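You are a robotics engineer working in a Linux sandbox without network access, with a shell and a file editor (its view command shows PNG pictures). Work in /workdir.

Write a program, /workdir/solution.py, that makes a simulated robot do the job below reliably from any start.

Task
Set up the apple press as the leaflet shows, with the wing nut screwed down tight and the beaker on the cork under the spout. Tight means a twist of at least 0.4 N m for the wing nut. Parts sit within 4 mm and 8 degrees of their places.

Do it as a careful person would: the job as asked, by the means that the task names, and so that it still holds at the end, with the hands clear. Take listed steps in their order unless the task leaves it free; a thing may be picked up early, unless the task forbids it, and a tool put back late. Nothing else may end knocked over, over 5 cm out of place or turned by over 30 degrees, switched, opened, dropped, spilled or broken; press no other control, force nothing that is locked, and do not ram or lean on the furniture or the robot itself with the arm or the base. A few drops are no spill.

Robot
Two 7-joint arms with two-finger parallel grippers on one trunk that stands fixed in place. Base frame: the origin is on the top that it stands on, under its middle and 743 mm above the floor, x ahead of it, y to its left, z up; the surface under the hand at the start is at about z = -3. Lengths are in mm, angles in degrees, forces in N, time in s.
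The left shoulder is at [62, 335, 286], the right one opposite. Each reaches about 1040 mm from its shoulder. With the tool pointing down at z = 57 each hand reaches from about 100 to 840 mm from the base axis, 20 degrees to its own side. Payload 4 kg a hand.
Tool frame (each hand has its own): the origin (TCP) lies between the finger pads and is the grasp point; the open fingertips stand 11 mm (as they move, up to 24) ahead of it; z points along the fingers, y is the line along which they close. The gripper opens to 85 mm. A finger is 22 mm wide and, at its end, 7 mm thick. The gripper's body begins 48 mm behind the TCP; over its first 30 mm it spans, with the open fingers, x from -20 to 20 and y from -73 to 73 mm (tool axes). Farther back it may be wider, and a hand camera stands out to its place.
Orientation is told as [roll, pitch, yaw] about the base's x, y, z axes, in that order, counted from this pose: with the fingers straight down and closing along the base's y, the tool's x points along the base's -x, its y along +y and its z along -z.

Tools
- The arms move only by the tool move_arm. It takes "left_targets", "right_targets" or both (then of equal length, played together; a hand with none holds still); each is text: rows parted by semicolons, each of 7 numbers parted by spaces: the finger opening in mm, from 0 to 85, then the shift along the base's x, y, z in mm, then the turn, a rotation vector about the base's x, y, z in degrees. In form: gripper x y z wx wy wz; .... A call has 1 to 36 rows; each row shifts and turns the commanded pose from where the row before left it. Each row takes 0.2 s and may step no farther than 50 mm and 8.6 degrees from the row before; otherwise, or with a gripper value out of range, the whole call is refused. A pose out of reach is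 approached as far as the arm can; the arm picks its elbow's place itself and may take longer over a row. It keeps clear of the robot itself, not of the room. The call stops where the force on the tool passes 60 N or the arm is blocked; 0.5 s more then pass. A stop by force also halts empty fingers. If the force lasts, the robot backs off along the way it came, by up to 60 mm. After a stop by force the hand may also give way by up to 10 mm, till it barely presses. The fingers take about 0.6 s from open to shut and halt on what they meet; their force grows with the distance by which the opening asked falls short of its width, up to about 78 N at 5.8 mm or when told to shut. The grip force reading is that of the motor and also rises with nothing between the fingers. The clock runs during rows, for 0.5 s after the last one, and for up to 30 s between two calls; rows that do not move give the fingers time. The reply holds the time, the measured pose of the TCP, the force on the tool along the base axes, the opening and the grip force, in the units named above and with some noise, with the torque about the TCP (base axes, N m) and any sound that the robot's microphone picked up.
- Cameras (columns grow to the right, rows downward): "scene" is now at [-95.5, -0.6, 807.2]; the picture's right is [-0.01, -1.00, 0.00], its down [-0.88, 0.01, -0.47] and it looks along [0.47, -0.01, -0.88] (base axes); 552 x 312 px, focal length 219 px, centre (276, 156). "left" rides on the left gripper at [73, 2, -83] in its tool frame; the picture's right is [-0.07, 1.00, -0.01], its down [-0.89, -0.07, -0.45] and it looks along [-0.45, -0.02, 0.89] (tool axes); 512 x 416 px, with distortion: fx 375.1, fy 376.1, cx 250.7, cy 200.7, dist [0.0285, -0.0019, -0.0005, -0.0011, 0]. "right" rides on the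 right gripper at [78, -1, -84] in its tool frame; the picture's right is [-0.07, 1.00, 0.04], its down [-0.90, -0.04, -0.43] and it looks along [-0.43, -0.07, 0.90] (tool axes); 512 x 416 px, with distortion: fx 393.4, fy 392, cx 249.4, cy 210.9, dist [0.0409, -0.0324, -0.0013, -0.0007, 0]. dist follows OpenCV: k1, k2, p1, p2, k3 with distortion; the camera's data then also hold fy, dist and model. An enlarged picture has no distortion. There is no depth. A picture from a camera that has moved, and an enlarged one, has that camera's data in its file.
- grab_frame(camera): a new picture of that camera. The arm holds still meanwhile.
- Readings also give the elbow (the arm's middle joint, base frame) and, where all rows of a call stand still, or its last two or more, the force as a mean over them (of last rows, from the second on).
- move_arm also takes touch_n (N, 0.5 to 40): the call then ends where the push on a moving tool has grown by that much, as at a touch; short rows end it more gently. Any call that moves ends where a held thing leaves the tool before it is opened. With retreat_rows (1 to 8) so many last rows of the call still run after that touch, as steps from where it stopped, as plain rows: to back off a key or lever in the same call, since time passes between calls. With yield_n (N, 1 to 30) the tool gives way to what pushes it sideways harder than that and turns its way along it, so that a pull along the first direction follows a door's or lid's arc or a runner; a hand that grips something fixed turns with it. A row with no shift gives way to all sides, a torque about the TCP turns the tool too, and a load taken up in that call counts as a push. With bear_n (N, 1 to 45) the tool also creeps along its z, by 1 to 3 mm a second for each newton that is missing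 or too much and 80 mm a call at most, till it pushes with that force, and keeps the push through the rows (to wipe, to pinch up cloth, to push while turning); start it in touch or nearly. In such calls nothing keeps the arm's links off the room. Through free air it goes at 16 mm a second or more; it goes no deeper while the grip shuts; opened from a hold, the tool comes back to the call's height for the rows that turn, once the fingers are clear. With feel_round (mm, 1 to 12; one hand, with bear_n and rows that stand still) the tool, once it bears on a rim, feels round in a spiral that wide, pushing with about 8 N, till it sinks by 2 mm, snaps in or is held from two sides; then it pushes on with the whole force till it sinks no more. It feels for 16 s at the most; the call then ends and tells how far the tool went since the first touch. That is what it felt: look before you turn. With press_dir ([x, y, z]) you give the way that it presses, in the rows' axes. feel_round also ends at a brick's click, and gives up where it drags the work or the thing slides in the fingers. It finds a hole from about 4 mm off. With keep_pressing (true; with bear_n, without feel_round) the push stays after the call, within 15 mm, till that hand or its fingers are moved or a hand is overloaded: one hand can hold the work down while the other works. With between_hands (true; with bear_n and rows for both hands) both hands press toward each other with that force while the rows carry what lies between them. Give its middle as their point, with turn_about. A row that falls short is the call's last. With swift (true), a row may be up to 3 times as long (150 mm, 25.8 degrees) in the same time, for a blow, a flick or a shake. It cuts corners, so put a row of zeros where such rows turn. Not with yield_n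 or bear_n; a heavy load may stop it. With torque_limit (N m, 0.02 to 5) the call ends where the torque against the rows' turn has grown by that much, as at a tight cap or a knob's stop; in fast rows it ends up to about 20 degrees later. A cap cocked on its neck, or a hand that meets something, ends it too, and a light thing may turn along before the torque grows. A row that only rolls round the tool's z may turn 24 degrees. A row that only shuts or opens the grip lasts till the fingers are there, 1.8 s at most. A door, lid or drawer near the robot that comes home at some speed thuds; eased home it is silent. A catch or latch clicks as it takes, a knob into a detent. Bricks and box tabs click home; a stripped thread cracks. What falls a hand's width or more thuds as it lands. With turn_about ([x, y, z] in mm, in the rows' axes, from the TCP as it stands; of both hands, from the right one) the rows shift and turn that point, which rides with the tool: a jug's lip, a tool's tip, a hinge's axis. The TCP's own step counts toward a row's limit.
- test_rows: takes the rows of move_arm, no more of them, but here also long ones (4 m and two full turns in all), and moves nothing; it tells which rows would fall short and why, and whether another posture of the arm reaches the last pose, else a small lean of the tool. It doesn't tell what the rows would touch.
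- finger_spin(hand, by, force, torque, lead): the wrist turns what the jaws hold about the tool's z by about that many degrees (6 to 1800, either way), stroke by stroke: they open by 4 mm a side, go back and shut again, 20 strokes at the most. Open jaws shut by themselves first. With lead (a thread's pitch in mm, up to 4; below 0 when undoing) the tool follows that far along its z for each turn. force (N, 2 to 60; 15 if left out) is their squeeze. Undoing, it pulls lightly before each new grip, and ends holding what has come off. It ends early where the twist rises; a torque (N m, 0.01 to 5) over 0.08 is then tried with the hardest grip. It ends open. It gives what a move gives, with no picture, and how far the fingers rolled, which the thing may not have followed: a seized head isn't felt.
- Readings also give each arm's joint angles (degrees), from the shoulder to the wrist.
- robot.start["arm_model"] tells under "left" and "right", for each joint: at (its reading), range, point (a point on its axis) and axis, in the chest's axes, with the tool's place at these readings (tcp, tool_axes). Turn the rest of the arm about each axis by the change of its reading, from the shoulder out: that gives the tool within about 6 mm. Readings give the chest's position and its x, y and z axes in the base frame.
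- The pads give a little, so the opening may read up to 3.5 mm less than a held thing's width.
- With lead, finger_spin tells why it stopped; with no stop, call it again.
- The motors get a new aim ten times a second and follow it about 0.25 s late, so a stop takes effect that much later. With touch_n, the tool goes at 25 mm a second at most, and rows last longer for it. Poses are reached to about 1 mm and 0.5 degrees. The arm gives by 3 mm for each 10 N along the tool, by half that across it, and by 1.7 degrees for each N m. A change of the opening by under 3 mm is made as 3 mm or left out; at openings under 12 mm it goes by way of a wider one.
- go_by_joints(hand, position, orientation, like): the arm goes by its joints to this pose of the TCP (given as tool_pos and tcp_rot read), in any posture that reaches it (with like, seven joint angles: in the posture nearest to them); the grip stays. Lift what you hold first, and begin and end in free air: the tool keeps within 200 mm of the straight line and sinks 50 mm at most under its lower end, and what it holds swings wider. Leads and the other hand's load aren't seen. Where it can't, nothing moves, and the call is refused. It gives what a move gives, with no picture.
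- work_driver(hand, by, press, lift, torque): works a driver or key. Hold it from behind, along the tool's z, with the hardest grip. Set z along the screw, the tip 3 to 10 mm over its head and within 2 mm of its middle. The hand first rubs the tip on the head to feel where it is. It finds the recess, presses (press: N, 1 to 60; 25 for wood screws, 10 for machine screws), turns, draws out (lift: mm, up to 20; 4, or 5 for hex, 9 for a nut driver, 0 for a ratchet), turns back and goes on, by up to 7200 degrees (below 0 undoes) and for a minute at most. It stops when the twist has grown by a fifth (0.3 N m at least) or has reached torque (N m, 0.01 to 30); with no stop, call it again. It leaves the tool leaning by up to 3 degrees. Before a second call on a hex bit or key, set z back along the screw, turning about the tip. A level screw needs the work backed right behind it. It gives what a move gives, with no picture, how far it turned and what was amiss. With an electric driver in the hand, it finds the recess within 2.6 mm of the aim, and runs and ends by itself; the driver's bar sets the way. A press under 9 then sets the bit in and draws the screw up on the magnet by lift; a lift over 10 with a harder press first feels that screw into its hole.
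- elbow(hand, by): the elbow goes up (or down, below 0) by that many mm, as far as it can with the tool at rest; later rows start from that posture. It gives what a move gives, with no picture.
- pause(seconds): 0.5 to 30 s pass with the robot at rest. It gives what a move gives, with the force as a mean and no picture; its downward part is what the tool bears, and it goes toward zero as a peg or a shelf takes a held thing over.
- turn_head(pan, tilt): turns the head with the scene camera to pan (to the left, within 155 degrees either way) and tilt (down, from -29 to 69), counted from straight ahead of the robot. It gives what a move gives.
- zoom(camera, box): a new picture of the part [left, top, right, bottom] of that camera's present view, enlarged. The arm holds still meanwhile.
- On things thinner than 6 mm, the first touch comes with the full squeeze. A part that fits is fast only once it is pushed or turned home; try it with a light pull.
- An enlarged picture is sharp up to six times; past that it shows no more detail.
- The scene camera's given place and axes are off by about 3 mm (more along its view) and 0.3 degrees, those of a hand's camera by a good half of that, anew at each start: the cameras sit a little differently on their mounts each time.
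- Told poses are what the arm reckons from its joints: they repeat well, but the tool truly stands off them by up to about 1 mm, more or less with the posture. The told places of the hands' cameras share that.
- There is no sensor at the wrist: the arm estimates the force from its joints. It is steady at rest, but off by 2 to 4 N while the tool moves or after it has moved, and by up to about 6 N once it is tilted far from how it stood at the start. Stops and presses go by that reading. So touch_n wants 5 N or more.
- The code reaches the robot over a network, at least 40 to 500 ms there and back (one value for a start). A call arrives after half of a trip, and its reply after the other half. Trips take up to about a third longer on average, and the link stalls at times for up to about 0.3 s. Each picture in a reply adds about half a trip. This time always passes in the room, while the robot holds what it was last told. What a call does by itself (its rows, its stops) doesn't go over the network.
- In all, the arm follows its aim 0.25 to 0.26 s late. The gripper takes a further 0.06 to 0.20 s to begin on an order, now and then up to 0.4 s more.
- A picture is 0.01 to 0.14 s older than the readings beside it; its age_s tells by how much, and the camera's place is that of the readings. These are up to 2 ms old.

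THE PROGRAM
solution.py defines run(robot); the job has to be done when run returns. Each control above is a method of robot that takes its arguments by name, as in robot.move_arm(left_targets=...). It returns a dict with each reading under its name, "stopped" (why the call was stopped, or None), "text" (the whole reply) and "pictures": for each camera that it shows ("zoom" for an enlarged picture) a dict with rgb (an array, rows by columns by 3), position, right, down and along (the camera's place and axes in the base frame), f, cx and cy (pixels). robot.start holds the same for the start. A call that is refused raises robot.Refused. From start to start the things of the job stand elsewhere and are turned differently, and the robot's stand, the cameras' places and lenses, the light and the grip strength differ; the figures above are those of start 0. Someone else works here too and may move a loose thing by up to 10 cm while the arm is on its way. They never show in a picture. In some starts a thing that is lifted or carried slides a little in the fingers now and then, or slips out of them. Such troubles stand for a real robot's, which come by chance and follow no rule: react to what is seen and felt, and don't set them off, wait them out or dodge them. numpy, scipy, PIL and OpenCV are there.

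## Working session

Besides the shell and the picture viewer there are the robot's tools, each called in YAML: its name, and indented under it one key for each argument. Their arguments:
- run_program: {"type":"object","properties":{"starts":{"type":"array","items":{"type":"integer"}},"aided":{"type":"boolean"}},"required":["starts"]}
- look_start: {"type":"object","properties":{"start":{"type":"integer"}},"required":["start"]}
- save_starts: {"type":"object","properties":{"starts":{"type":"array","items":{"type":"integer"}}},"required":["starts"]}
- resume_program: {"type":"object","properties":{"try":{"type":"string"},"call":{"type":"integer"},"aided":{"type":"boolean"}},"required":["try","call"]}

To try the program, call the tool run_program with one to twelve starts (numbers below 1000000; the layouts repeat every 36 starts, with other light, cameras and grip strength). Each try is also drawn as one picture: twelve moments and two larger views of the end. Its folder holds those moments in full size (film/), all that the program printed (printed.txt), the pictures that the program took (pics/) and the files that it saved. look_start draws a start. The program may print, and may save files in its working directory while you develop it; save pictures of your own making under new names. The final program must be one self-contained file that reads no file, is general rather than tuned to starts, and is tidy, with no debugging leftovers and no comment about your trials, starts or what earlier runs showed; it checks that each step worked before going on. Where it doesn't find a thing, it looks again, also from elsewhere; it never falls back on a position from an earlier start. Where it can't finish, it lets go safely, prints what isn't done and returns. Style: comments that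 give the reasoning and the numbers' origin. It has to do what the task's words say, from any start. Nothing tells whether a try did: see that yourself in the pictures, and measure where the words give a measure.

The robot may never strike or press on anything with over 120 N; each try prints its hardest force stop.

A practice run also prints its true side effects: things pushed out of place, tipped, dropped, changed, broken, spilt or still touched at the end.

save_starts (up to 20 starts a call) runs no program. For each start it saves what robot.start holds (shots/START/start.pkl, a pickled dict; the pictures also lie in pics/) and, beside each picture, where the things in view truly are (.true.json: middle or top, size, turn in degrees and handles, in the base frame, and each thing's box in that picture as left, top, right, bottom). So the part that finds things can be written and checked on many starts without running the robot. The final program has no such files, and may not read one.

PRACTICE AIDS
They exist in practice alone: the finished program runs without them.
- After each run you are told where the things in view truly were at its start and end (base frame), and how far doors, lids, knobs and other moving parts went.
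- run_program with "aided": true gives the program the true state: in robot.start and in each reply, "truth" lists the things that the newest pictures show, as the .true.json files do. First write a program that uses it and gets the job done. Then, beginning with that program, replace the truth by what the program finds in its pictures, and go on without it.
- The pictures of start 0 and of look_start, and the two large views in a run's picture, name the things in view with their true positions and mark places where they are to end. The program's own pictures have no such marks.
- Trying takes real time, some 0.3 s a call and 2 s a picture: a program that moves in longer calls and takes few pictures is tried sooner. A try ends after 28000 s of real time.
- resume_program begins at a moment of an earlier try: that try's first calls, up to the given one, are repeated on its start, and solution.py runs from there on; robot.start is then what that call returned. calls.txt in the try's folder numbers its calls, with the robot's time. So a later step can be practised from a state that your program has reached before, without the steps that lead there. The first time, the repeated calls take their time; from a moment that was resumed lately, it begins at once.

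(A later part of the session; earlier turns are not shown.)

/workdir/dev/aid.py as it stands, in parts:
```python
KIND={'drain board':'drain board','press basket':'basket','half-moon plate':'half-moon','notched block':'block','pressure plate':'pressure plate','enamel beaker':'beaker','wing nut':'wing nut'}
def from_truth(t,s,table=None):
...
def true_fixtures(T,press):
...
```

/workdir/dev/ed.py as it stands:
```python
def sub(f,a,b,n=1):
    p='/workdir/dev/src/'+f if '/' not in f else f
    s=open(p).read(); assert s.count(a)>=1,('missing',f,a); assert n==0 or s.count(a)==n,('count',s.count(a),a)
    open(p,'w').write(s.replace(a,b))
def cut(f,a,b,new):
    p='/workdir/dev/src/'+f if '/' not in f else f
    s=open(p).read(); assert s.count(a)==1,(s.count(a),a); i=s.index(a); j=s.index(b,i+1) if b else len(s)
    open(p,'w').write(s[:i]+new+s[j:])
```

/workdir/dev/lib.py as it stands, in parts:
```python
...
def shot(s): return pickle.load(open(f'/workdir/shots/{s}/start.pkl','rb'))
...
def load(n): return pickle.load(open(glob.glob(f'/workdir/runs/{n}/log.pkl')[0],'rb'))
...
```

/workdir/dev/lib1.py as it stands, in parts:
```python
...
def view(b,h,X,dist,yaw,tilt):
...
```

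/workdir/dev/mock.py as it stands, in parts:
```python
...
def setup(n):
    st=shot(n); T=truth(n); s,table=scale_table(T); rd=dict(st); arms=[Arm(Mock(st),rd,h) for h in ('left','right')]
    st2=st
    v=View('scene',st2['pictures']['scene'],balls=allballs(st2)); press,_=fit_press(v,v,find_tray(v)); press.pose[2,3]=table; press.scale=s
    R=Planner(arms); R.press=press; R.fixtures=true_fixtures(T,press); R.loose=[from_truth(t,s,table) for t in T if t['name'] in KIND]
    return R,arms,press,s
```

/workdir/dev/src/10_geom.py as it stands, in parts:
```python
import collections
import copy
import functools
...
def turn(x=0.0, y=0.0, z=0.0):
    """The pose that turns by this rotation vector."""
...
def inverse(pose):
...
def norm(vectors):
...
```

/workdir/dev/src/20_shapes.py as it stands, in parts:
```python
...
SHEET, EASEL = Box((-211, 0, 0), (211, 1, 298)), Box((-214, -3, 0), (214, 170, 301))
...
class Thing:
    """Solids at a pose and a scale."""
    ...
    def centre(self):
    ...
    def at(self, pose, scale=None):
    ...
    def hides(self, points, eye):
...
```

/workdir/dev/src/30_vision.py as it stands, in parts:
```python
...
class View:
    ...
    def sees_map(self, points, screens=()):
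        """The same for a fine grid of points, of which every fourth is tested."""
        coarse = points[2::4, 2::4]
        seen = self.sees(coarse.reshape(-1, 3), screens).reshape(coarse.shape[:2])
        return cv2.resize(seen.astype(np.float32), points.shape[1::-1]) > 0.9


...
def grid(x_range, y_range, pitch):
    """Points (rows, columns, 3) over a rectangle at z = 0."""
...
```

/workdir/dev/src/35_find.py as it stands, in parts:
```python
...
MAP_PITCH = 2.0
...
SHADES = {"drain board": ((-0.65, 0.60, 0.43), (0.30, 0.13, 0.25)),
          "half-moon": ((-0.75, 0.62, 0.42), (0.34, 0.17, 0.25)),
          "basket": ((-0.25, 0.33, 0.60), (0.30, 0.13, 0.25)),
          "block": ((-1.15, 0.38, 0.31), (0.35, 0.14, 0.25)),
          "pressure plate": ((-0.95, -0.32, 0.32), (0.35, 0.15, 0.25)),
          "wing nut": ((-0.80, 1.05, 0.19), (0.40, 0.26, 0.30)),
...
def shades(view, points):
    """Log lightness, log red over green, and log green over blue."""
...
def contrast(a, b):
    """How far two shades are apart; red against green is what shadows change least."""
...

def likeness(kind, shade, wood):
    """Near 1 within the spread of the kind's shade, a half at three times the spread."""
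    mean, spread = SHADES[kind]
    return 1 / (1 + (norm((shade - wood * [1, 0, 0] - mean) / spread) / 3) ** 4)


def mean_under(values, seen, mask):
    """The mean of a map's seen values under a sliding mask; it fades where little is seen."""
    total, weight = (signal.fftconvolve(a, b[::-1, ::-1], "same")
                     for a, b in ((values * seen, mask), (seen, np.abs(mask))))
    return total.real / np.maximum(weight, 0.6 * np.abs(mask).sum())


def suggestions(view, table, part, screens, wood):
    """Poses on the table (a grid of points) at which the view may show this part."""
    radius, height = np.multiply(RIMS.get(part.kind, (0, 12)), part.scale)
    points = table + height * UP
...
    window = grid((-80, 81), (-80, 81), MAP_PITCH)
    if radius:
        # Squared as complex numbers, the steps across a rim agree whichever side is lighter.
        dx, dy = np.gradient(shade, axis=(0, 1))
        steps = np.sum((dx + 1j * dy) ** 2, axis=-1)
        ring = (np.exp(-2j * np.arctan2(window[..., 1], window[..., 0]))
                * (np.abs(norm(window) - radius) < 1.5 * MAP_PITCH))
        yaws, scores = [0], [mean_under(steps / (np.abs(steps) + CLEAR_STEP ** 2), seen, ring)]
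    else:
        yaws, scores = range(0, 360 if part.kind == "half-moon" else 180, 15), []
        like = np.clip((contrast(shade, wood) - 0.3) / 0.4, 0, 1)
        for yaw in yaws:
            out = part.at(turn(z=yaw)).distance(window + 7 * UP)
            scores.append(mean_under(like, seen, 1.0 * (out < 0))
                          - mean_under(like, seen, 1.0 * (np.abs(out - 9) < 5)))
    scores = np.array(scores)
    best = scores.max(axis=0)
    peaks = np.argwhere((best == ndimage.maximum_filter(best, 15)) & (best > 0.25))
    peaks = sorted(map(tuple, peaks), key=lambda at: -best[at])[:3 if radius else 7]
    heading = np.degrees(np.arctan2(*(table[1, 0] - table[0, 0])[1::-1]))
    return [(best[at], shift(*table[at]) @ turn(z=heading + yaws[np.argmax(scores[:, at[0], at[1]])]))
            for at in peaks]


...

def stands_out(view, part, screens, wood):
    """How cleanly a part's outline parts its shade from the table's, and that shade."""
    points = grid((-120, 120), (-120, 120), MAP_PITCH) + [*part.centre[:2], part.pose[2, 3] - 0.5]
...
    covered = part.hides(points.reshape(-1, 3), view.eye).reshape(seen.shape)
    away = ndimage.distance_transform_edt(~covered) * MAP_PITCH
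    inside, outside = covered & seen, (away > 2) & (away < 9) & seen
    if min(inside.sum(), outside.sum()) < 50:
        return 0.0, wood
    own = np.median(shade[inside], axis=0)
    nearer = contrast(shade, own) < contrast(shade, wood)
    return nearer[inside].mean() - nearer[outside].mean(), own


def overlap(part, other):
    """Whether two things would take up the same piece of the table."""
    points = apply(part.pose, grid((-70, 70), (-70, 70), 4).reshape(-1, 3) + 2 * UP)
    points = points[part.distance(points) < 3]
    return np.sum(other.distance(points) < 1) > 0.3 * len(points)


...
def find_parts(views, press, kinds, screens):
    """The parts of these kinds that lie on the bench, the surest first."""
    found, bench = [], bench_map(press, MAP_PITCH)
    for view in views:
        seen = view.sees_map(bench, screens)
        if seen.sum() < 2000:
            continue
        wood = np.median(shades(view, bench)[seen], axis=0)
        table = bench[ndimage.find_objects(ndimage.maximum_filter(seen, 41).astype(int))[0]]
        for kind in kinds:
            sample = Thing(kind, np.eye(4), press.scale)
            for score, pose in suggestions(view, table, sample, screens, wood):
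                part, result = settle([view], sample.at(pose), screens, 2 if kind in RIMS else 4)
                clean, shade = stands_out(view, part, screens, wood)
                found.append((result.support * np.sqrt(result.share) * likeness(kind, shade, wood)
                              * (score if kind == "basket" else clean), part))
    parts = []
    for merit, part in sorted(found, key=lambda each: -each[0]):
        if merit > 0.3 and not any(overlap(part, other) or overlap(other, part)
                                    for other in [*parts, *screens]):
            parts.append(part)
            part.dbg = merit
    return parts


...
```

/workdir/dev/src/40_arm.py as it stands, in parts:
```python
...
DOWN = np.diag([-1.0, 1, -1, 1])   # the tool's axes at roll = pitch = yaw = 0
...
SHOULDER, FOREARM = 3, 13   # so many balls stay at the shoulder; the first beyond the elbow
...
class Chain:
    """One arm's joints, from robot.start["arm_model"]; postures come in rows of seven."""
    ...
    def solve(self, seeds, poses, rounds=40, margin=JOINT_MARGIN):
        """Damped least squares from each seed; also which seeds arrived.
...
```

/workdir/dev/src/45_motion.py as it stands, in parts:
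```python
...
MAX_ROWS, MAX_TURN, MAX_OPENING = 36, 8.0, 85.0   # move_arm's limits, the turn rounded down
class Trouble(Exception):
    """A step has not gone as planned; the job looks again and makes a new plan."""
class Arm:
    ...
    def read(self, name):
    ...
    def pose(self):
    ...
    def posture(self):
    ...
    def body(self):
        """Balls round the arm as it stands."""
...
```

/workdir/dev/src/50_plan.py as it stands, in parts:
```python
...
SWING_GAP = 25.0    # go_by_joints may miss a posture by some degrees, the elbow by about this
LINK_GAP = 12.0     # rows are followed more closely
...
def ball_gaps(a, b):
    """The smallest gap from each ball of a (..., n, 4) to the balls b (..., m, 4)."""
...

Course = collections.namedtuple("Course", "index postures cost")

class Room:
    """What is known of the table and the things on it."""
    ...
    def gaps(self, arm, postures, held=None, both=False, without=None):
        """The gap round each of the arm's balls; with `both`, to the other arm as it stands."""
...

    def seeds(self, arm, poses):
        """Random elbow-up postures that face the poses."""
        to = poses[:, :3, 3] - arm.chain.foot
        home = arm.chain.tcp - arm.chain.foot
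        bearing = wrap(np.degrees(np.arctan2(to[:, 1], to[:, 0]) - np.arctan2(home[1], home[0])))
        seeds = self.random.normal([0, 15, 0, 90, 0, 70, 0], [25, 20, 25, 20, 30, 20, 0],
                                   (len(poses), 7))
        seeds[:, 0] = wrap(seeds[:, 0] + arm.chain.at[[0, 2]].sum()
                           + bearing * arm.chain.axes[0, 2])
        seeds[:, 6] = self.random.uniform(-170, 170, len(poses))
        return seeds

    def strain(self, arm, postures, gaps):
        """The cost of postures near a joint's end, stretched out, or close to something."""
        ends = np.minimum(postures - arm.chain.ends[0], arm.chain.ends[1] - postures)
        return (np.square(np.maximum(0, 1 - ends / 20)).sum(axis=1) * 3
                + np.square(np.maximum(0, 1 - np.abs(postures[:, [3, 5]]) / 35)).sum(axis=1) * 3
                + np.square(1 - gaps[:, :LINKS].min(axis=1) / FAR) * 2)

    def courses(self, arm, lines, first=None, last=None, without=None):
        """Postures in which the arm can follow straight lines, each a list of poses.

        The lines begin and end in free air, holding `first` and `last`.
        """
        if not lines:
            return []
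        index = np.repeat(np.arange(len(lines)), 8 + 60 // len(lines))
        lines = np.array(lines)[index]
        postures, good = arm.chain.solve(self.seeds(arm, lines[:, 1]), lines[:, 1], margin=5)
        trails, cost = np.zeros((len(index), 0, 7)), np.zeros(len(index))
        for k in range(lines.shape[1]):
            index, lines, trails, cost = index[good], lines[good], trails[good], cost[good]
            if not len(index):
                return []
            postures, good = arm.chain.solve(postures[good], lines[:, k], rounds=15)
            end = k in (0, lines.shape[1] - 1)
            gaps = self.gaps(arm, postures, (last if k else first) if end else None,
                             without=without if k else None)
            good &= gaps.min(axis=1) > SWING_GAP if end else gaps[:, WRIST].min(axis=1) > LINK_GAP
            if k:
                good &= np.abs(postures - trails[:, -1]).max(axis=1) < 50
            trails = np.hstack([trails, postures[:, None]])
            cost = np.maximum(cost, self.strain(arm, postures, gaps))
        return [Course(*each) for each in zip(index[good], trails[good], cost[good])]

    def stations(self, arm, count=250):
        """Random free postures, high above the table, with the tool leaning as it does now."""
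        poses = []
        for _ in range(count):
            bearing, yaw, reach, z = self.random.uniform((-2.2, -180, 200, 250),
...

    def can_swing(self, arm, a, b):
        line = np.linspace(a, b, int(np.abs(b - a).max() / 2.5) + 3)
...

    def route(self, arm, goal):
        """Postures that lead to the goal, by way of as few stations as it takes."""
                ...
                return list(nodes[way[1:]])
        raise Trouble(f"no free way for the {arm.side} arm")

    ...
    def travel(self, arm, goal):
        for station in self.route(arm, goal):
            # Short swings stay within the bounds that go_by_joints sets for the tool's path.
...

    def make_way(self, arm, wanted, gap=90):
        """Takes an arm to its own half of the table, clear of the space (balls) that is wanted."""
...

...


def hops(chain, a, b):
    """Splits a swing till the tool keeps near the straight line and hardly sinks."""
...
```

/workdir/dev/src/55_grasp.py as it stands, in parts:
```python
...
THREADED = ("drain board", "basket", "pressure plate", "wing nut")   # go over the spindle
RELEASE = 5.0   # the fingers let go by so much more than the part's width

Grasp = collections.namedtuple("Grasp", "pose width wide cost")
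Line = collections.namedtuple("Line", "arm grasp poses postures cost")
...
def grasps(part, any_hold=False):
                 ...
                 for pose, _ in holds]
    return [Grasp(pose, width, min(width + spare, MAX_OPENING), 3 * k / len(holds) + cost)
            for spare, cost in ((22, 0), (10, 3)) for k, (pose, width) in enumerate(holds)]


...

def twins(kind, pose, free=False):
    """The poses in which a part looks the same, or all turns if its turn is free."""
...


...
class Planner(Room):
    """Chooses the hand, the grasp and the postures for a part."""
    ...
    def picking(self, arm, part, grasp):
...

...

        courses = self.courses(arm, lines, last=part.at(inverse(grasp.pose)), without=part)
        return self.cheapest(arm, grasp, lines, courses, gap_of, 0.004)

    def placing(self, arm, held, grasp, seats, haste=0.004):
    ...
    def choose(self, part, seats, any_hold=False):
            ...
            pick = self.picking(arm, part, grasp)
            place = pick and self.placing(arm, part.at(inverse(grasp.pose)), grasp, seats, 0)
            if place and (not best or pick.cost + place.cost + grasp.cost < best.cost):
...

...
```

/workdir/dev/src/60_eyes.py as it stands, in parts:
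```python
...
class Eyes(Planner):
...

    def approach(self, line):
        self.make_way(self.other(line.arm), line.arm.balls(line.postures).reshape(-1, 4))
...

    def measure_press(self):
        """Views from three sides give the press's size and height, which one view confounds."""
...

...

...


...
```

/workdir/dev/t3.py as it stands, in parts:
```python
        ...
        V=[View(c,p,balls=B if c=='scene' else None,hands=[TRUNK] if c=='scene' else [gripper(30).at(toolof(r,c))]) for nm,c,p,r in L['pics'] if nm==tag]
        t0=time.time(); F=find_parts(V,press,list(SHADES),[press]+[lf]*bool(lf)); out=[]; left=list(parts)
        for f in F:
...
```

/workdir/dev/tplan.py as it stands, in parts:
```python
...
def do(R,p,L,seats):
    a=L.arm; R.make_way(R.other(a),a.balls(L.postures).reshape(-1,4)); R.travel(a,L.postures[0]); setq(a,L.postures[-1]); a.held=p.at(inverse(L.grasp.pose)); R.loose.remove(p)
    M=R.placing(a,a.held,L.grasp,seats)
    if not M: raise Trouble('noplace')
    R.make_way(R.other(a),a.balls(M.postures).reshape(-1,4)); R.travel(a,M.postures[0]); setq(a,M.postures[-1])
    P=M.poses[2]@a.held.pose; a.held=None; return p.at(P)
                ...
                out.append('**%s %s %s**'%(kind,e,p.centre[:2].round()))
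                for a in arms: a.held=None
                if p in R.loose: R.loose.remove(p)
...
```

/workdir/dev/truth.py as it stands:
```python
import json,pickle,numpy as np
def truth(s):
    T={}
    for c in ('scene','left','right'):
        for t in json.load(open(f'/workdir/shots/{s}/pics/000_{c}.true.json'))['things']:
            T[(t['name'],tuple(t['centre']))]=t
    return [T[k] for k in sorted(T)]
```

View /tmp/a.png

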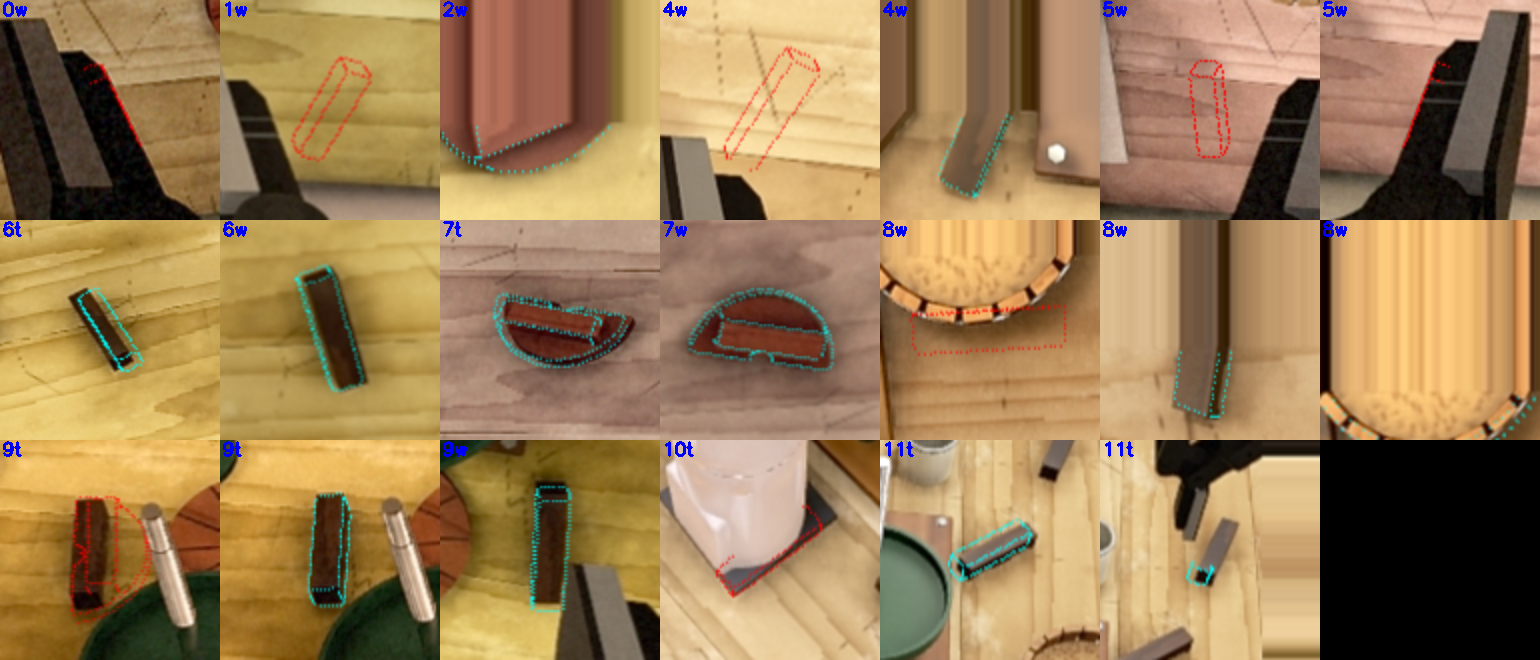

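```bash
cd /workdir/dev && python3 - <<'E'
from ed import *
sub('35_find.py','def suggestions(view, table, part, screens, wood):','def suggestions(view, table, part, screens):')
sub('35_find.py','like = np.clip((contrast(shade, wood) - 0.3) / 0.4, 0, 1)','''# The wood's shade is the median over 200 mm, as the arms cast wide shadows.
        wood = np.where(seen[..., None], shade, np.median(shade[seen], axis=0))[::8, ::8]
        wood = cv2.resize(ndimage.median_filter(wood, (13, 13, 1)), seen.shape[::-1])
        like = np.clip((contrast(shade, wood) - 0.2) / 0.6, 0, 1)''')
sub('35_find.py','sample, screens, wood):','sample, screens):')
cut('35_find.py','def stands_out','def overlap','''def stands_out(view, part, screens):
    """How cleanly a part's outline parts its shade from the wood's, and how like that shade is."""
    points = grid((-120, 120), (-120, 120), MAP_PITCH) + [*part.centre[:2], part.pose[2, 3] - 0.5]
    seen, shade = view.sees_map(points, screens), shades(view, points)
    covered = part.hides(points.reshape(-1, 3), view.eye).reshape(seen.shape)
    away = ndimage.distance_transform_edt(~covered) * MAP_PITCH
    inside, outside = covered & seen, (away > 2) & (away < 9) & seen
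    if inside.sum() <= 0.3 * covered.sum() or outside.sum() < 50:
        return 0.0, 0.0
    own, wood = (np.median(shade[mask & seen], axis=0) for mask in (covered, ~covered & (away < 60)))
    nearer = contrast(shade, own) < contrast(shade, wood)
    mean, spread = SHADES[part.kind]
    odd = norm((own - wood * [1, 0, 0] - mean) / spread)
    return nearer[inside].mean() - nearer[outside].mean(), 1 / (1 + (odd / 3) ** 4)


''')
cut('35_find.py','def likeness','def mean_under','')
sub('35_find.py','''        wood = np.median(shades(view, bench)[seen], axis=0)
''','')
sub('35_find.py','clean, shade = stands_out(view, part, screens, wood)','clean, like = stands_out(view, part, screens)')
sub('35_find.py','likeness(kind, shade, wood)','like')
sub('30_vision.py','''        return cv2.resize(seen.astype(np.float32), points.shape[1::-1]) > 0.9''','''        seen = ndimage.binary_erosion(seen, border_value=1)
        return cv2.resize(seen.astype(np.float32), points.shape[1::-1]) > 0.5''')
E
sed -i 's/\[press\]+\[lf\]\*bool(lf)/[press,lf]+[Thing("foot",shift(*Chain(st,h).foot),solids=[Box((-50,-50,-12),(50,50,4))]) for h in ("left","right")]/' t3.py
export OMP_NUM_THREADS=1 OPENBLAS_NUM_THREADS=1; python3 t3.py 0 1 2 3 4 5 6 7 8 9 10 11 | sed 's/np.float64//g' | grep '[(*]'
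```

```text
4 wide wi75 ba66 dr64 bl50 **bl31**
7 wide pr75 ha75 dr67 be64 bl56 ('block', (0.8))
9 wide dr72 bl66 wi58 pr57 ba53 ('block', (1.0))
10 tile wi66 bl63 ba62 bl60 bl60 ('half-moon', (0.0)) ('pressure plate', (0.0))
10 wide bl72 be72 bl60 bl49 **bl33**
11 tile dr68 bl68 be61 wi61 ba57 ('block', (1.0)) ('block', (0.3))
11 wide dr65 wi62 bl57 ba57 be36 ('block', (0.9))
```

```bash
cd /workdir/dev && python3 - <<'E'
from ed import *
cut('/workdir/dev/mock.py','    st2=st','    return R','''    P,s,lf=pickle.load(open('presses.pkl','rb'))[n]; press=Thing('press',P,s)
    if n==31: lf=pickle.load(open('presses.pkl','rb'))[1003][2]
    R=Planner(arms); R.press=press; R.fixtures=true_fixtures(T,press)[:1]+[Thing('leaflet',lf[0],lf[1],[EASEL])]; R.loose=[from_truth(t,s,table) for t in T if t['name'] in KIND]
''')
sub('/workdir/dev/tplan.py',"                for a in arms: a.held=None","""                if 'free way' in str(e):
                    tb=e.__traceback__; names=[]
                    while tb.tb_next: tb=tb.tb_next; names.append(tb.tb_frame.f_code.co_name)
                    l=tb.tb_frame.f_locals; a=l['arm']; g=R.gaps(a,l['nodes'][:2],a.held,True); g0=R.gaps(a,l['nodes'][:2],a.held); out.append('\\n   %s held %s nodes %d it %d gaps %s %s alone %s from %s to %s\\n'%(names[1],bool(a.held),len(l['nodes']),l['_'],g.min(1).round(),g.argmin(1),g0.min(1).round(),*l['nodes'][:2].astype(int)))
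                for a in arms: a.held=None""")
E
export OMP_NUM_THREADS=1 OPENBLAS_NUM_THREADS=1; python3 tplan.py 0 10 11 12 5 > /tmp/o1 2>&1 & python3 tplan.py 22 24 31 35 26 18; wait; cat /tmp/o1
```

```text
22 dr0.0 ba0.0 ha0.3 ha0.1 bl0.0 bl0.0 bl0.0 bl1.0 pr0.5 wi0.0 be0.0 hops 42 cpu 7
24 dr0.0 ba0.0 ha0.0 ha0.0 **block no free way for the left arm [  25. -190.]** 
   travel held False nodes 122 it 599 gaps [38. 27.] [21 23] alone [38. 27.] from [128 -57  57 123  40  70  10] to [-113  -53  113   96   58   73 -140]
 bl0.0 bl0.0 bl0.0 pr0.5 wi0.0 be0.6 hops 37 cpu 9
31 **drain board no free way for the left arm [363. 211.]** 
   make_way held False nodes 13 it 12 gaps [22. 79.] [11 16] alone [22. 80.] from [-89 -24 -93  86 155 -91  -5] to [-148  -56   68   97   53  103 -150]
 **basket no free way for the left arm [ 320. -278.]** 
   make_way held False nodes 5 it 4 gaps [22. 62.] [11 10] alone [22. 62.] from [-89 -24 -93  86 155 -91  -5] to [-157  -54   43  111   36  109   18]
 **half-moon no free way for the left arm [  13. -119.]** 
   travel held False nodes 21 it 38 gaps [22. 46.] [11 26] alone [22. 46.] from [-89 -24 -93  86 155 -91  -5] to [-121  -70   92   85   64   94  136]
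 **half-moon no free way for the left arm [195.  22.]** 
   make_way held False nodes 19 it 34 gaps [22. 75.] [11  3] alone [22. 75.] from [-89 -24 -93  86 155 -91  -5] to [-156  -55   58  100   47  109 -141]
 **block no free way for the left arm [506.  63.]** 
   travel held False nodes 27 it 92 gaps [22. 38.] [11 22] alone [22. 38.] from [-89 -24 -93  86 155 -91  -5] to [ 44  49  38  74 145 -73 -20]
 **block no free way for the left arm [650.  34.]** 
   travel held False nodes 24 it 119 gaps [22. 38.] [11 22] alone [22. 38.] from [-89 -24 -93  86 155 -91  -5] to [ 32  53  29  61 -33  69  83]
 **block no free way for the left arm [ 693. -299.]** 
   make_way held False nodes 16 it 15 gaps [22. 46.] [11 23] alone [22. 46.] from [-89 -24 -93  86 155 -91  -5] to [-146  -50   53  101   41  109  166]
 R1.7/4 **block no free way for the left arm [783.  13.]** 
   make_way held False nodes 14 it 24 gaps [22. 42.] [11 23] alone [22. 42.] from [-89 -24 -93  86 155 -91  -5] to [-157  -58   40  117   36  109 -133]
 **pressure plate no free way for the left arm [ 270. -150.]** 
   travel held False nodes 15 it 26 gaps [22. 39.] [11 21] alone [22. 39.] from [-89 -24 -93  86 155 -91  -5] to [ 90  45  43  87 146 -61 -89]
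 R0.7/1 **wing nut no free way for the left arm [906. -31.]** 
   make_way held False nodes 6 it 8 gaps [22. 56.] [11 10] alone [22. 56.] from [-89 -24 -93  86 155 -91  -5] to [-158  -53   50  106   40  109  111]
 **beaker no free way for the left arm [778. -81.]** 
   make_way held False nodes 15 it 36 gaps [22. 61.] [11 19] alone [22. 61.] from [-89 -24 -93  86 155 -91  -5] to [ 59  35  68  69 -32  94  77]
 hops 1 cpu 10
35 dr0.0 ba0.0 ha0.0 ha0.0 bl1.0 bl0.0 bl0.0 bl0.0 pr0.0 R0.4/2 wi0.0 be0.0 hops 59 cpu 9
26 dr0.0 ba0.0 ha0.3 ha0.3 bl0.5 bl0.0 bl0.0 bl1.0 pr0.0 R0.7/2 wi0.0 be0.0 hops 46 cpu 8
18 dr0.0 ba0.0 ha0.0 ha0.0 bl1.0 bl0.0 bl0.0 bl0.0 pr0.5 R0.4/1 wi0.0 be0.0 hops 51 cpu 8
0 dr0.0 ba0.0 **half-moon no free way for the right arm [199. 383.]** 
   travel held True nodes 154 it 599 gaps [45. 38.] [34 35] alone [45. 38.] from [  75   56   24   51  133  -65 -107] to [139 -30  78 108  16  58  33]
 ha0.1 bl0.0 bl0.0 bl0.0 bl0.0 pr0.0 R1.1/2 wi0.0 be0.0 hops 53 cpu 9
10 dr0.0 ba0.0 ha0.1 ha2.9 bl1.0 bl0.0 bl0.0 bl0.0 pr0.0 wi0.0 be0.0 hops 36 cpu 8
11 **drain board no free way for the left arm [340. 266.]** 
   travel held False nodes 21 it 108 gaps [53. 35.] [19 21] alone [53. 35.] from [ -86  -26  -76   82  -26  103 -175] to [ 38  57  51  84 -28  95  29]
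 ba0.0 **half-moon no free way for the left arm [ 76. 144.]** 
   make_way held False nodes 7 it 12 gaps [-31.  61.] [9 3] alone [77. 61.] from [-92 -44 -63  89 -41 109 -79] to [ 58  32  70  65 -30 101 -96]
 **half-moon no free way for the left arm [140.  -9.]** 
   make_way held False nodes 8 it 12 gaps [-31.  50.] [ 9 18] alone [77. 80.] from [-92 -44 -63  89 -41 109 -79] to [-163  -59   75   77   61  108    1]
 bl0.0 **block no free way for the left arm [ 608. -144.]** 
   make_way held False nodes 20 it 100 gaps [80. 76.] [ 0 10] alone [80. 76.] from [-98 -47 -72  81 -47 109  87] to [-160  -48   56   97   41  109  -81]
 bl0.0 **block noplan [924.  32.]** pr0.0 wi0.0 be0.0 hops 34 cpu 33
12 dr0.0 ba0.0 ha0.0 ha0.3 bl1.0 bl0.0 bl0.0 pr0.0 R0.4/2 **wing nut no free way for the right arm [143. 272.]** 
   travel held True nodes 82 it 599 gaps [43. 38.] [36 36] alone [43. 38.] from [ 49  57 -31  57   3  80 -68] to [  42   67  -58   48 -116  -60  -25]
 be0.0 hops 40 cpu 11
5 dr0.0 ba0.0 ha0.0 R1.6/4 ha0.1 bl0.0 bl1.0 bl0.0 bl0.0 pr0.0 **wing nut noplan [  60. -206.]** be0.0 hops 45 cpu 31
```

```bash
cd /workdir/dev && python3 - <<'E'
from ed import *
cut('50_plan.py','    def seeds','    def strain','''    def reach(self, arm, poses, margin):
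        """A random elbow-up posture for each pose, and which of them exist.

        The first and third joints together turn the arm about the vertical. Their sum is kept
        to the turn that it has at the start, and the wrist to one of its two folds, so that
        no swing has to go round the back or tip the hand over.
        """
        to = np.vstack([poses[:, :3, 3], arm.chain.tcp]) - arm.chain.foot
        bearings = np.degrees(np.arctan2(to[:, 1], to[:, 0])) * arm.chain.axes[0, 2]
        total = arm.chain.at[0] + arm.chain.at[2] + bearings[:-1] - bearings[-1]
        seeds = self.random.normal([0, 15, 0, 90, 0, 70, 0], [25, 20, 25, 20, 30, 20, 0],
                                   (len(poses), 7))
        seeds[:, 0] += total
        seeds[:, 6] = self.random.uniform(-170, 170, len(poses))
        # Past the first joint's end, the same posture is had with the shoulder turned over.
        over = np.abs(seeds[:, 0]) > 160
        seeds[over, 1] *= -1
        seeds[over, :3] += np.sign(total[over, None]) * [-160, 0, 160]
        postures, good = arm.chain.solve(seeds, poses, margin=margin)
        return postures, (good & (postures[:, 5] > 0)
                          & (np.abs(postures[:, 0] + postures[:, 2] - total) < 120))

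''')
sub('50_plan.py','arm.chain.solve(self.seeds(arm, lines[:, 1]), lines[:, 1], margin=5)','self.reach(arm, lines[:, 1], 5)')
sub('50_plan.py','good &= np.abs(postures - trails[:, -1]).max(axis=1) < 50','good &= np.abs(postures - trails[:, -1]).max(axis=1) < 50\n            good &= postures[:, 5] > 5')
cut('50_plan.py','    def stations','    def can_swing','''    def stations(self, arm, count=120):
        """Random free postures, high above the table, with the tool leaning as it does now."""
        found = []
        for _ in range(8):
            poses = []
            for bearing, yaw, reach, z in self.random.uniform((-2.4, -180, 180, 250),
                                                              (2.4, 180, 600, 540), (250, 4)):
                poses.append(turn(z=yaw) @ (arm.pose if arm.held else DOWN))
                poses[-1][:3, 3] = (arm.chain.foot
                                    + [reach * np.cos(bearing), reach * np.sin(bearing), z])
            postures, good = self.reach(arm, np.array(poses), 8)
            good &= self.gaps(arm, postures, arm.held, True).min(axis=1) > 1.5 * SWING_GAP
            found += list(postures[good])
            if len(found) > count:
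                break
        return np.reshape(found[:count], (-1, 7))

''')
cut('50_plan.py','    def make_way','def hops','''    def make_way(self, arm, wanted, gap=80):
        """Takes an arm clear of the space (balls) that is wanted, and to its own side if it can."""
        def merit(posture):
            balls = arm.balls(posture)[0, FOREARM - 6:]
            inward = (balls[:, 1] * np.sign(arm.chain.foot[1])).min()
            return min(ball_gaps(balls, wanted).min(), 2 * gap) + 0.5 * min(inward - 230, 0)

        if merit(arm.posture) < gap:
            postures = sorted([arm.posture, *self.stations(arm)],
                              key=lambda each: 0.2 * norm(each - arm.posture) - merit(each))
            near = [each for each in postures[:8] if self.can_swing(arm, arm.posture, each)]
            self.travel(arm, (near or postures)[0])

    def approach(self, line):
        """Brings an arm to the beginning of its line, with the other arm out of the way."""
        other, wanted = self.other(line.arm), line.arm.balls(line.postures).reshape(-1, 4)
        for _ in range(3):
            with contextlib.suppress(NoWay):
                self.make_way(other, wanted)
                if ball_gaps(other.body[SHOULDER:], wanted).min() > LINK_GAP:
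                    return self.travel(line.arm, line.postures[0])
            # The arms may stand in each other's way: this one goes back first.
            self.make_way(line.arm, other.body)
        raise NoWay("the arms cannot pass each other")


''')
sub('50_plan.py','raise Trouble(f"no free way','raise NoWay(f"no free way')
sub('50_plan.py','Course = collections','class NoWay(Trouble):\n    """No free way was found; nothing has moved."""\n\n\nCourse = collections')
sub('50_plan.py','        for station in self.route(arm, goal):','        for station in self.route(arm, goal) if norm(goal - arm.posture) > 0.1 else ():')
cut('60_eyes.py','    def approach','    def measure_press','')
sub('55_grasp.py','"pose width wide cost")','"pose hold width wide cost")')
cut('55_grasp.py','    return [Grasp(pose','def twins','''    found = [Grasp(pose, inverse(pose), width, min(width + spare, MAX_OPENING),
                   3 * k / len(holds) + cost)
             for spare, cost in ((22, 0), (10, 3)) for k, (pose, width) in enumerate(holds)]
    if part.kind == "block" and any_hold:
        # A block that lies athwart is met askew; the fingers turn it as they close.
        found += [Grasp(turn(z=skew) @ pose, inverse(pose), width, 70, 6) for skew in (35, -35)
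                  for pose in (pinch(5, 0, 5, lean, width) for lean in steep)]
    return found


''')
sub('55_grasp.py',"part's width\n","part's width\nBASKET_ROLL = 16\n")
sub('55_grasp.py','last=part.at(inverse(grasp.pose))','last=part.at(grasp.hold)')
sub('55_grasp.py','self.placing(arm, part.at(inverse(grasp.pose))','self.placing(arm, part.at(grasp.hold)')
s=open('tplan.py').read()
s=s.replace("R.make_way(R.other(a),a.balls(L.postures).reshape(-1,4)); R.travel(a,L.postures[0])","R.approach(L)").replace("R.make_way(R.other(a),a.balls(M.postures).reshape(-1,4)); R.travel(a,M.postures[0])","R.approach(M)").replace("inverse(L.grasp.pose)","L.grasp.hold")
open('tplan.py','w').write(s)
E
export OMP_NUM_THREADS=1 OPENBLAS_NUM_THREADS=1; python3 tplan.py $(seq 0 17) > /tmp/o1 2>&1 & python3 tplan.py $(seq 18 35) >/tmp/o2 2>&1; wait; cat /tmp/o1 /tmp/o2 | sed -E 's/ (dr|ba|ha|bl|pr|wi|be)[01]\.[0-9]//g' | tr '\n' ';'
```

```text
Traceback (most recent call last):;  File "/workdir/dev/tplan.py", line 24, in <module>;    q=do(R,p,L,seats); R.fitted.append(q);  File "/workdir/dev/tplan.py", line 3, in do;    a=L.arm; R.approach(L); setq(a,L.postures[-1]); a.held=p.at(L.grasp.hold); R.loose.remove(p);             ~~~~~~~~~~^^^;  File "/workdir/dev/src/50_plan.py", line 222, in approach;    with contextlib.suppress(NoWay):;         ^^^^^^^^^^;NameError: name 'contextlib' is not defined. Did you forget to import 'contextlib'?;Traceback (most recent call last):;  File "/workdir/dev/tplan.py", line 24, in <module>;    q=do(R,p,L,seats); R.fitted.append(q);  File "/workdir/dev/tplan.py", line 3, in do;    a=L.arm; R.approach(L); setq(a,L.postures[-1]); a.held=p.at(L.grasp.hold); R.loose.remove(p);             ~~~~~~~~~~^^^;  File "/workdir/dev/src/50_plan.py", line 222, in approach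;    with contextlib.suppress(NoWay):;         ^^^^^^^^^^;NameError: name 'contextlib' is not defined. Did you forget to import 'contextlib'?;
```

```bash
cd /workdir/dev && sed -i 's/^import copy/import contextlib\nimport copy/' src/10_geom.py && cat > tp.sh <<'E'
export OMP_NUM_THREADS=1 OPENBLAS_NUM_THREADS=1; python3 tplan.py $(seq 0 17) 46 47 > /tmp/o1 2>&1 & python3 tplan.py $(seq 18 35) 83 1003 1007 >/tmp/o2 2>&1; wait; cat /tmp/o1 /tmp/o2 | sed -E 's/ (dr|ba|ha|bl|pr|wi|be)[01]\.[0-9]//g; s/hops //; s/cpu //' | tr '\n' ';'
E
bash tp.sh
```

```text
0 R1.1/2 42 7;1 R0.7/2 48 10;2 bl2.0 46 10;3 R1.6/3 51 9;4 38 8;5 R1.6/4 **wing nut noplan [  60. -206.]** 45 32;6 38 6;7 R0.8/4 R0.4/1 43 12;8 46 8;9 43 6;10 **half-moon noplace [456. 815.]** 36 8;11 **block noplan [924.  32.]** 39 43;12 R0.4/2 42 8;13 43 7;14 43 7;15 43 9;16 bl2.0 38 7;17 wi3.0 43 6;46 36 6;47 **drain board the arms cannot pass each other [340. 266.]** **basket the arms cannot pass each other [ 415. -216.]** **half-moon the arms cannot pass each other [ 76. 144.]** **half-moon the arms cannot pass each other [140.  -9.]** **block noplan [924.  32.]** **wing nut noplan [714.  57.]** 20 63;18 R0.4/1 47 9;19 R1.9/4 50 11;20 R0.4/2 45 9;21 45 6;22 39 7;23 35 6;24 R1.4/3 48 12;25 R0.7/2 44 9;26 R0.7/1 43 9;27 41 6;28 43 9;29 R0.4/2 40 8;30 R1.4/2 45 8;31 **half-moon the arms cannot pass each other [  13. -119.]** R1.8/4 R0.7/1 **wing nut the arms cannot pass each other [214. 125.]** 56 34;32 R0.7/1 45 9;33 34 6;34 46 7;35 R0.4/2 50 19;83 **block noplan [924.  32.]** 39 41;1003 **half-moon the arms cannot pass each other [  13. -119.]** **half-moon the arms cannot pass each other [195.  22.]** R1.8/4 R0.7/1 48 34;1007 **block the arms cannot pass each other [ 181. -132.]** R0.4/2 44 22;
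```

```bash
cd /workdir/dev && cat > t6.py <<'E'
import mock
from mock import *
_r=Room.route
def route(R,a,goal):
    try: return _r(R,a,goal)
    except NoWay as e:
        tb=e.__traceback__.tb_next; l=tb.tb_frame.f_locals; g=R.gaps(a,l['nodes'][:2],a.held,True); g0=R.gaps(a,l['nodes'][:2],a.held)
        print('  ',a.side,sys._getframe(2).f_code.co_name,bool(a.held),'nodes',len(l['nodes']),'it',l['_'],'cut',(l['lengths'][:2]==0).sum(1),'gaps',g.min(1).round(),g.argmin(1),g0.min(1).round(),*l['nodes'][:2].astype(int),'other',R.other(a).pose[:3,3].astype(int)); raise
Room.route=route
_m=Room.make_way
def mw(R,a,w,gap=80):
    _m(R,a,w,gap); g=ball_gaps(a.body[SHOULDER:],w)
    if g.min()<20: print('  mw',a.side,g.min().round(),g.argmin()+3,a.posture.astype(int),len(R.stations(a)))
Room.make_way=mw
exec(open('tplan.py').read())
E
export OMP_NUM_THREADS=1 OPENBLAS_NUM_THREADS=1; python3 t6.py 47 > /tmp/o1 2>&1 & python3 t6.py 1003 1007 >/tmp/o2 2>&1; wait; head -12 /tmp/o1; cat /tmp/o2 | cut -c1-200; python3 -c "
from lib import *
for n in (0,10,11,31,35,47,83,1003,1007):
    st=shot(n); print(n,*[(np.array(st[h+'_joint angles']).astype(int),Chain(st,h).foot[:2].astype(int)) for h in ('left','right')])" | sed 's/array//g'
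```

```text
  mw left 2.0 10 [-106  -34  -84   89  -34   93 -158] 0
  mw left 2.0 10 [-106  -34  -84   89  -34   93 -158] 0
  mw left 2.0 10 [-106  -34  -84   89  -34   93 -158] 0
  mw left -9.0 13 [-106  -34  -84   89  -34   93 -158] 0
  mw left -9.0 13 [-106  -34  -84   89  -34   93 -158] 0
  mw left -9.0 13 [-106  -34  -84   89  -34   93 -158] 0
  mw left 5.0 9 [-106  -34  -84   89  -34   93 -158] 0
  mw left 5.0 9 [-106  -34  -84   89  -34   93 -158] 0
  mw left 5.0 9 [-106  -34  -84   89  -34   93 -158] 0
  mw left 9.0 8 [-106  -34  -84   89  -34   93 -158] 0
  mw left 9.0 8 [-106  -34  -84   89  -34   93 -158] 0
  mw left 9.0 8 [-106  -34  -84   89  -34   93 -158] 0
   left make_way False nodes 55 it 599 cut [48 24] gaps [33. 52.] [21 25] [33. 52.] [ -95  -47 -151   74   17   71   72] [-140  -46   42  106   31  108  117] other [  28 -739  482]
   left make_way False nodes 62 it 599 cut [48 25] gaps [33. 44.] [21 24] [33. 44.] [ -95  -47 -151   74   17   71   72] [-37 -50 -37 114 -29 106 167] other [  28 -739  482]
   left approach False nodes 67 it 599 cut [47 21] gaps [51. 39.] [19 29] [51. 44.] [-139  -42 -117   62  -36   93   22] [-118  -73   91   78   66  100  138] other [ 440 -767  355]
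   left approach False nodes 61 it 599 cut [42 17] gaps [51. 39.] [19 29] [51. 44.] [-139  -42 -117   62  -36   93   22] [-118  -73   91   78   66  100  138] other [ 440 -767  355]
   left approach False nodes 45 it 266 cut [38  7] gaps [51. 39.] [19 29] [51. 44.] [-139  -42 -117   62  -36   93   22] [-118  -73   91   78   66  100  138] other [ 440 -767  355]
  mw left 5.0 8 [-139  -42 -117   62  -36   93   22] 43
  mw left 5.0 8 [-139  -42 -117   62  -36   93   22] 54
  mw left 5.0 8 [-139  -42 -117   62  -36   93   22] 51
  mw left 0.0 26 [-99 -27 -97  91 -27  85  28] 40
  mw left 17.0 6 [-120  -32 -106   81  -31   88  -63] 35
  mw left 1.0 23 [-141  -42 -127   63  -31   87  -83] 38
  mw left 1.0 23 [-141  -42 -127   63  -31   87  -83] 50
  mw left 1.0 23 [-141  -42 -127   63  -31   87  -83] 33
1003 dr0.0 ba0.0 **half-moon the arms cannot pass each other [  13. -119.]** **half-moon the arms cannot pass each other [195.  22.]** bl0.0 bl0.0 bl0.0 R1.7/4 bl0.0 pr0.0 R0.7/1 **wing nut the arms c
   right make_way False nodes 138 it 599 cut [32 83] gaps [43. 70.] [22 19] [43. 70.] [ 34  51  -9  37 -17  93  93] [-137   16  -10   72    2   91  -32] other [382 397 280]
   right make_way False nodes 141 it 599 cut [29 66] gaps [43. 48.] [22 21] [43. 48.] [ 34  51  -9  37 -17  93  93] [-150   30  -29   58   14   94  137] other [382 397 280]
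   right make_way False nodes 143 it 599 cut [37 72] gaps [43. 66.] [22 21] [43. 66.] [ 34  51  -9  37 -17  93  93] [-117   35   46   49  -25  103   33] other [382 397 280]
   right make_way False nodes 141 it 599 cut [38 72] gaps [43. 80.] [22  0] [43. 80.] [ 34  51  -9  37 -17  93  93] [-99  -4  29  88   2  94  61] other [382 397 280]
1007 dr0.0 ba0.0 ha0.0 ha0.0 bl1.0 **block the arms cannot pass each other [ 181. -132.]** bl0.0 bl0.0 pr0.0 R0.4/2 wi0.0 be0.0 hops 44 cpu 22
0 (([ 18,   0, -10,  90,   0,  89, 151]), ([ 60, 329])) (([ 32,   5,   0,  76,   0,  98, 146]), ([  59, -330]))
10 (([   2,    6,   34,   85,   -3,   89, -147]), ([ 60, 330])) (([ 51,  26,   0,  69,   0,  84, 128]), ([  60, -330]))
11 (([ -86,  -26,  -76,   82,  -26,  103, -175]), ([ 59, 330])) (([ 32,   5,  -1,  79,   0,  95, 145]), ([  60, -329]))
31 (([-89, -24, -93,  86, 155, -91,  -5]), ([ 60, 330])) (([ 32,   5,   0,  77,   0,  97, 146]), ([  59, -329]))
35 (([ 72, -16,  35,  92,   9, 101, 143]), ([ 60, 330])) (([ 48,  22,   0,  73,   0,  83, 131]), ([  59, -329]))
47 (([-106,  -34,  -84,   89,  -34,   93, -158]), ([ 59, 329])) (([ 34,   4,   1,  79,   0,  95, 147]), ([  60, -330]))
83 (([ -86,  -26,  -72,   77,  -26,  109, -173]), ([ 59, 330])) (([ -8,  18, -46,  81,  13,  86, 142]), ([  59, -329]))
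1003 (([-119,  -37,  -78,  112,  -37,   78, -128]), ([ 60, 329])) (([ 21,   1,  -9,  84,   0,  93, 149]), ([  60, -330]))
1007 (([   0,    7,   30,   85,   -3,   88, -149]), ([ 60, 329])) (([ 48,  22,   0,  73,   0,  83, 131]), ([  59, -330]))
```

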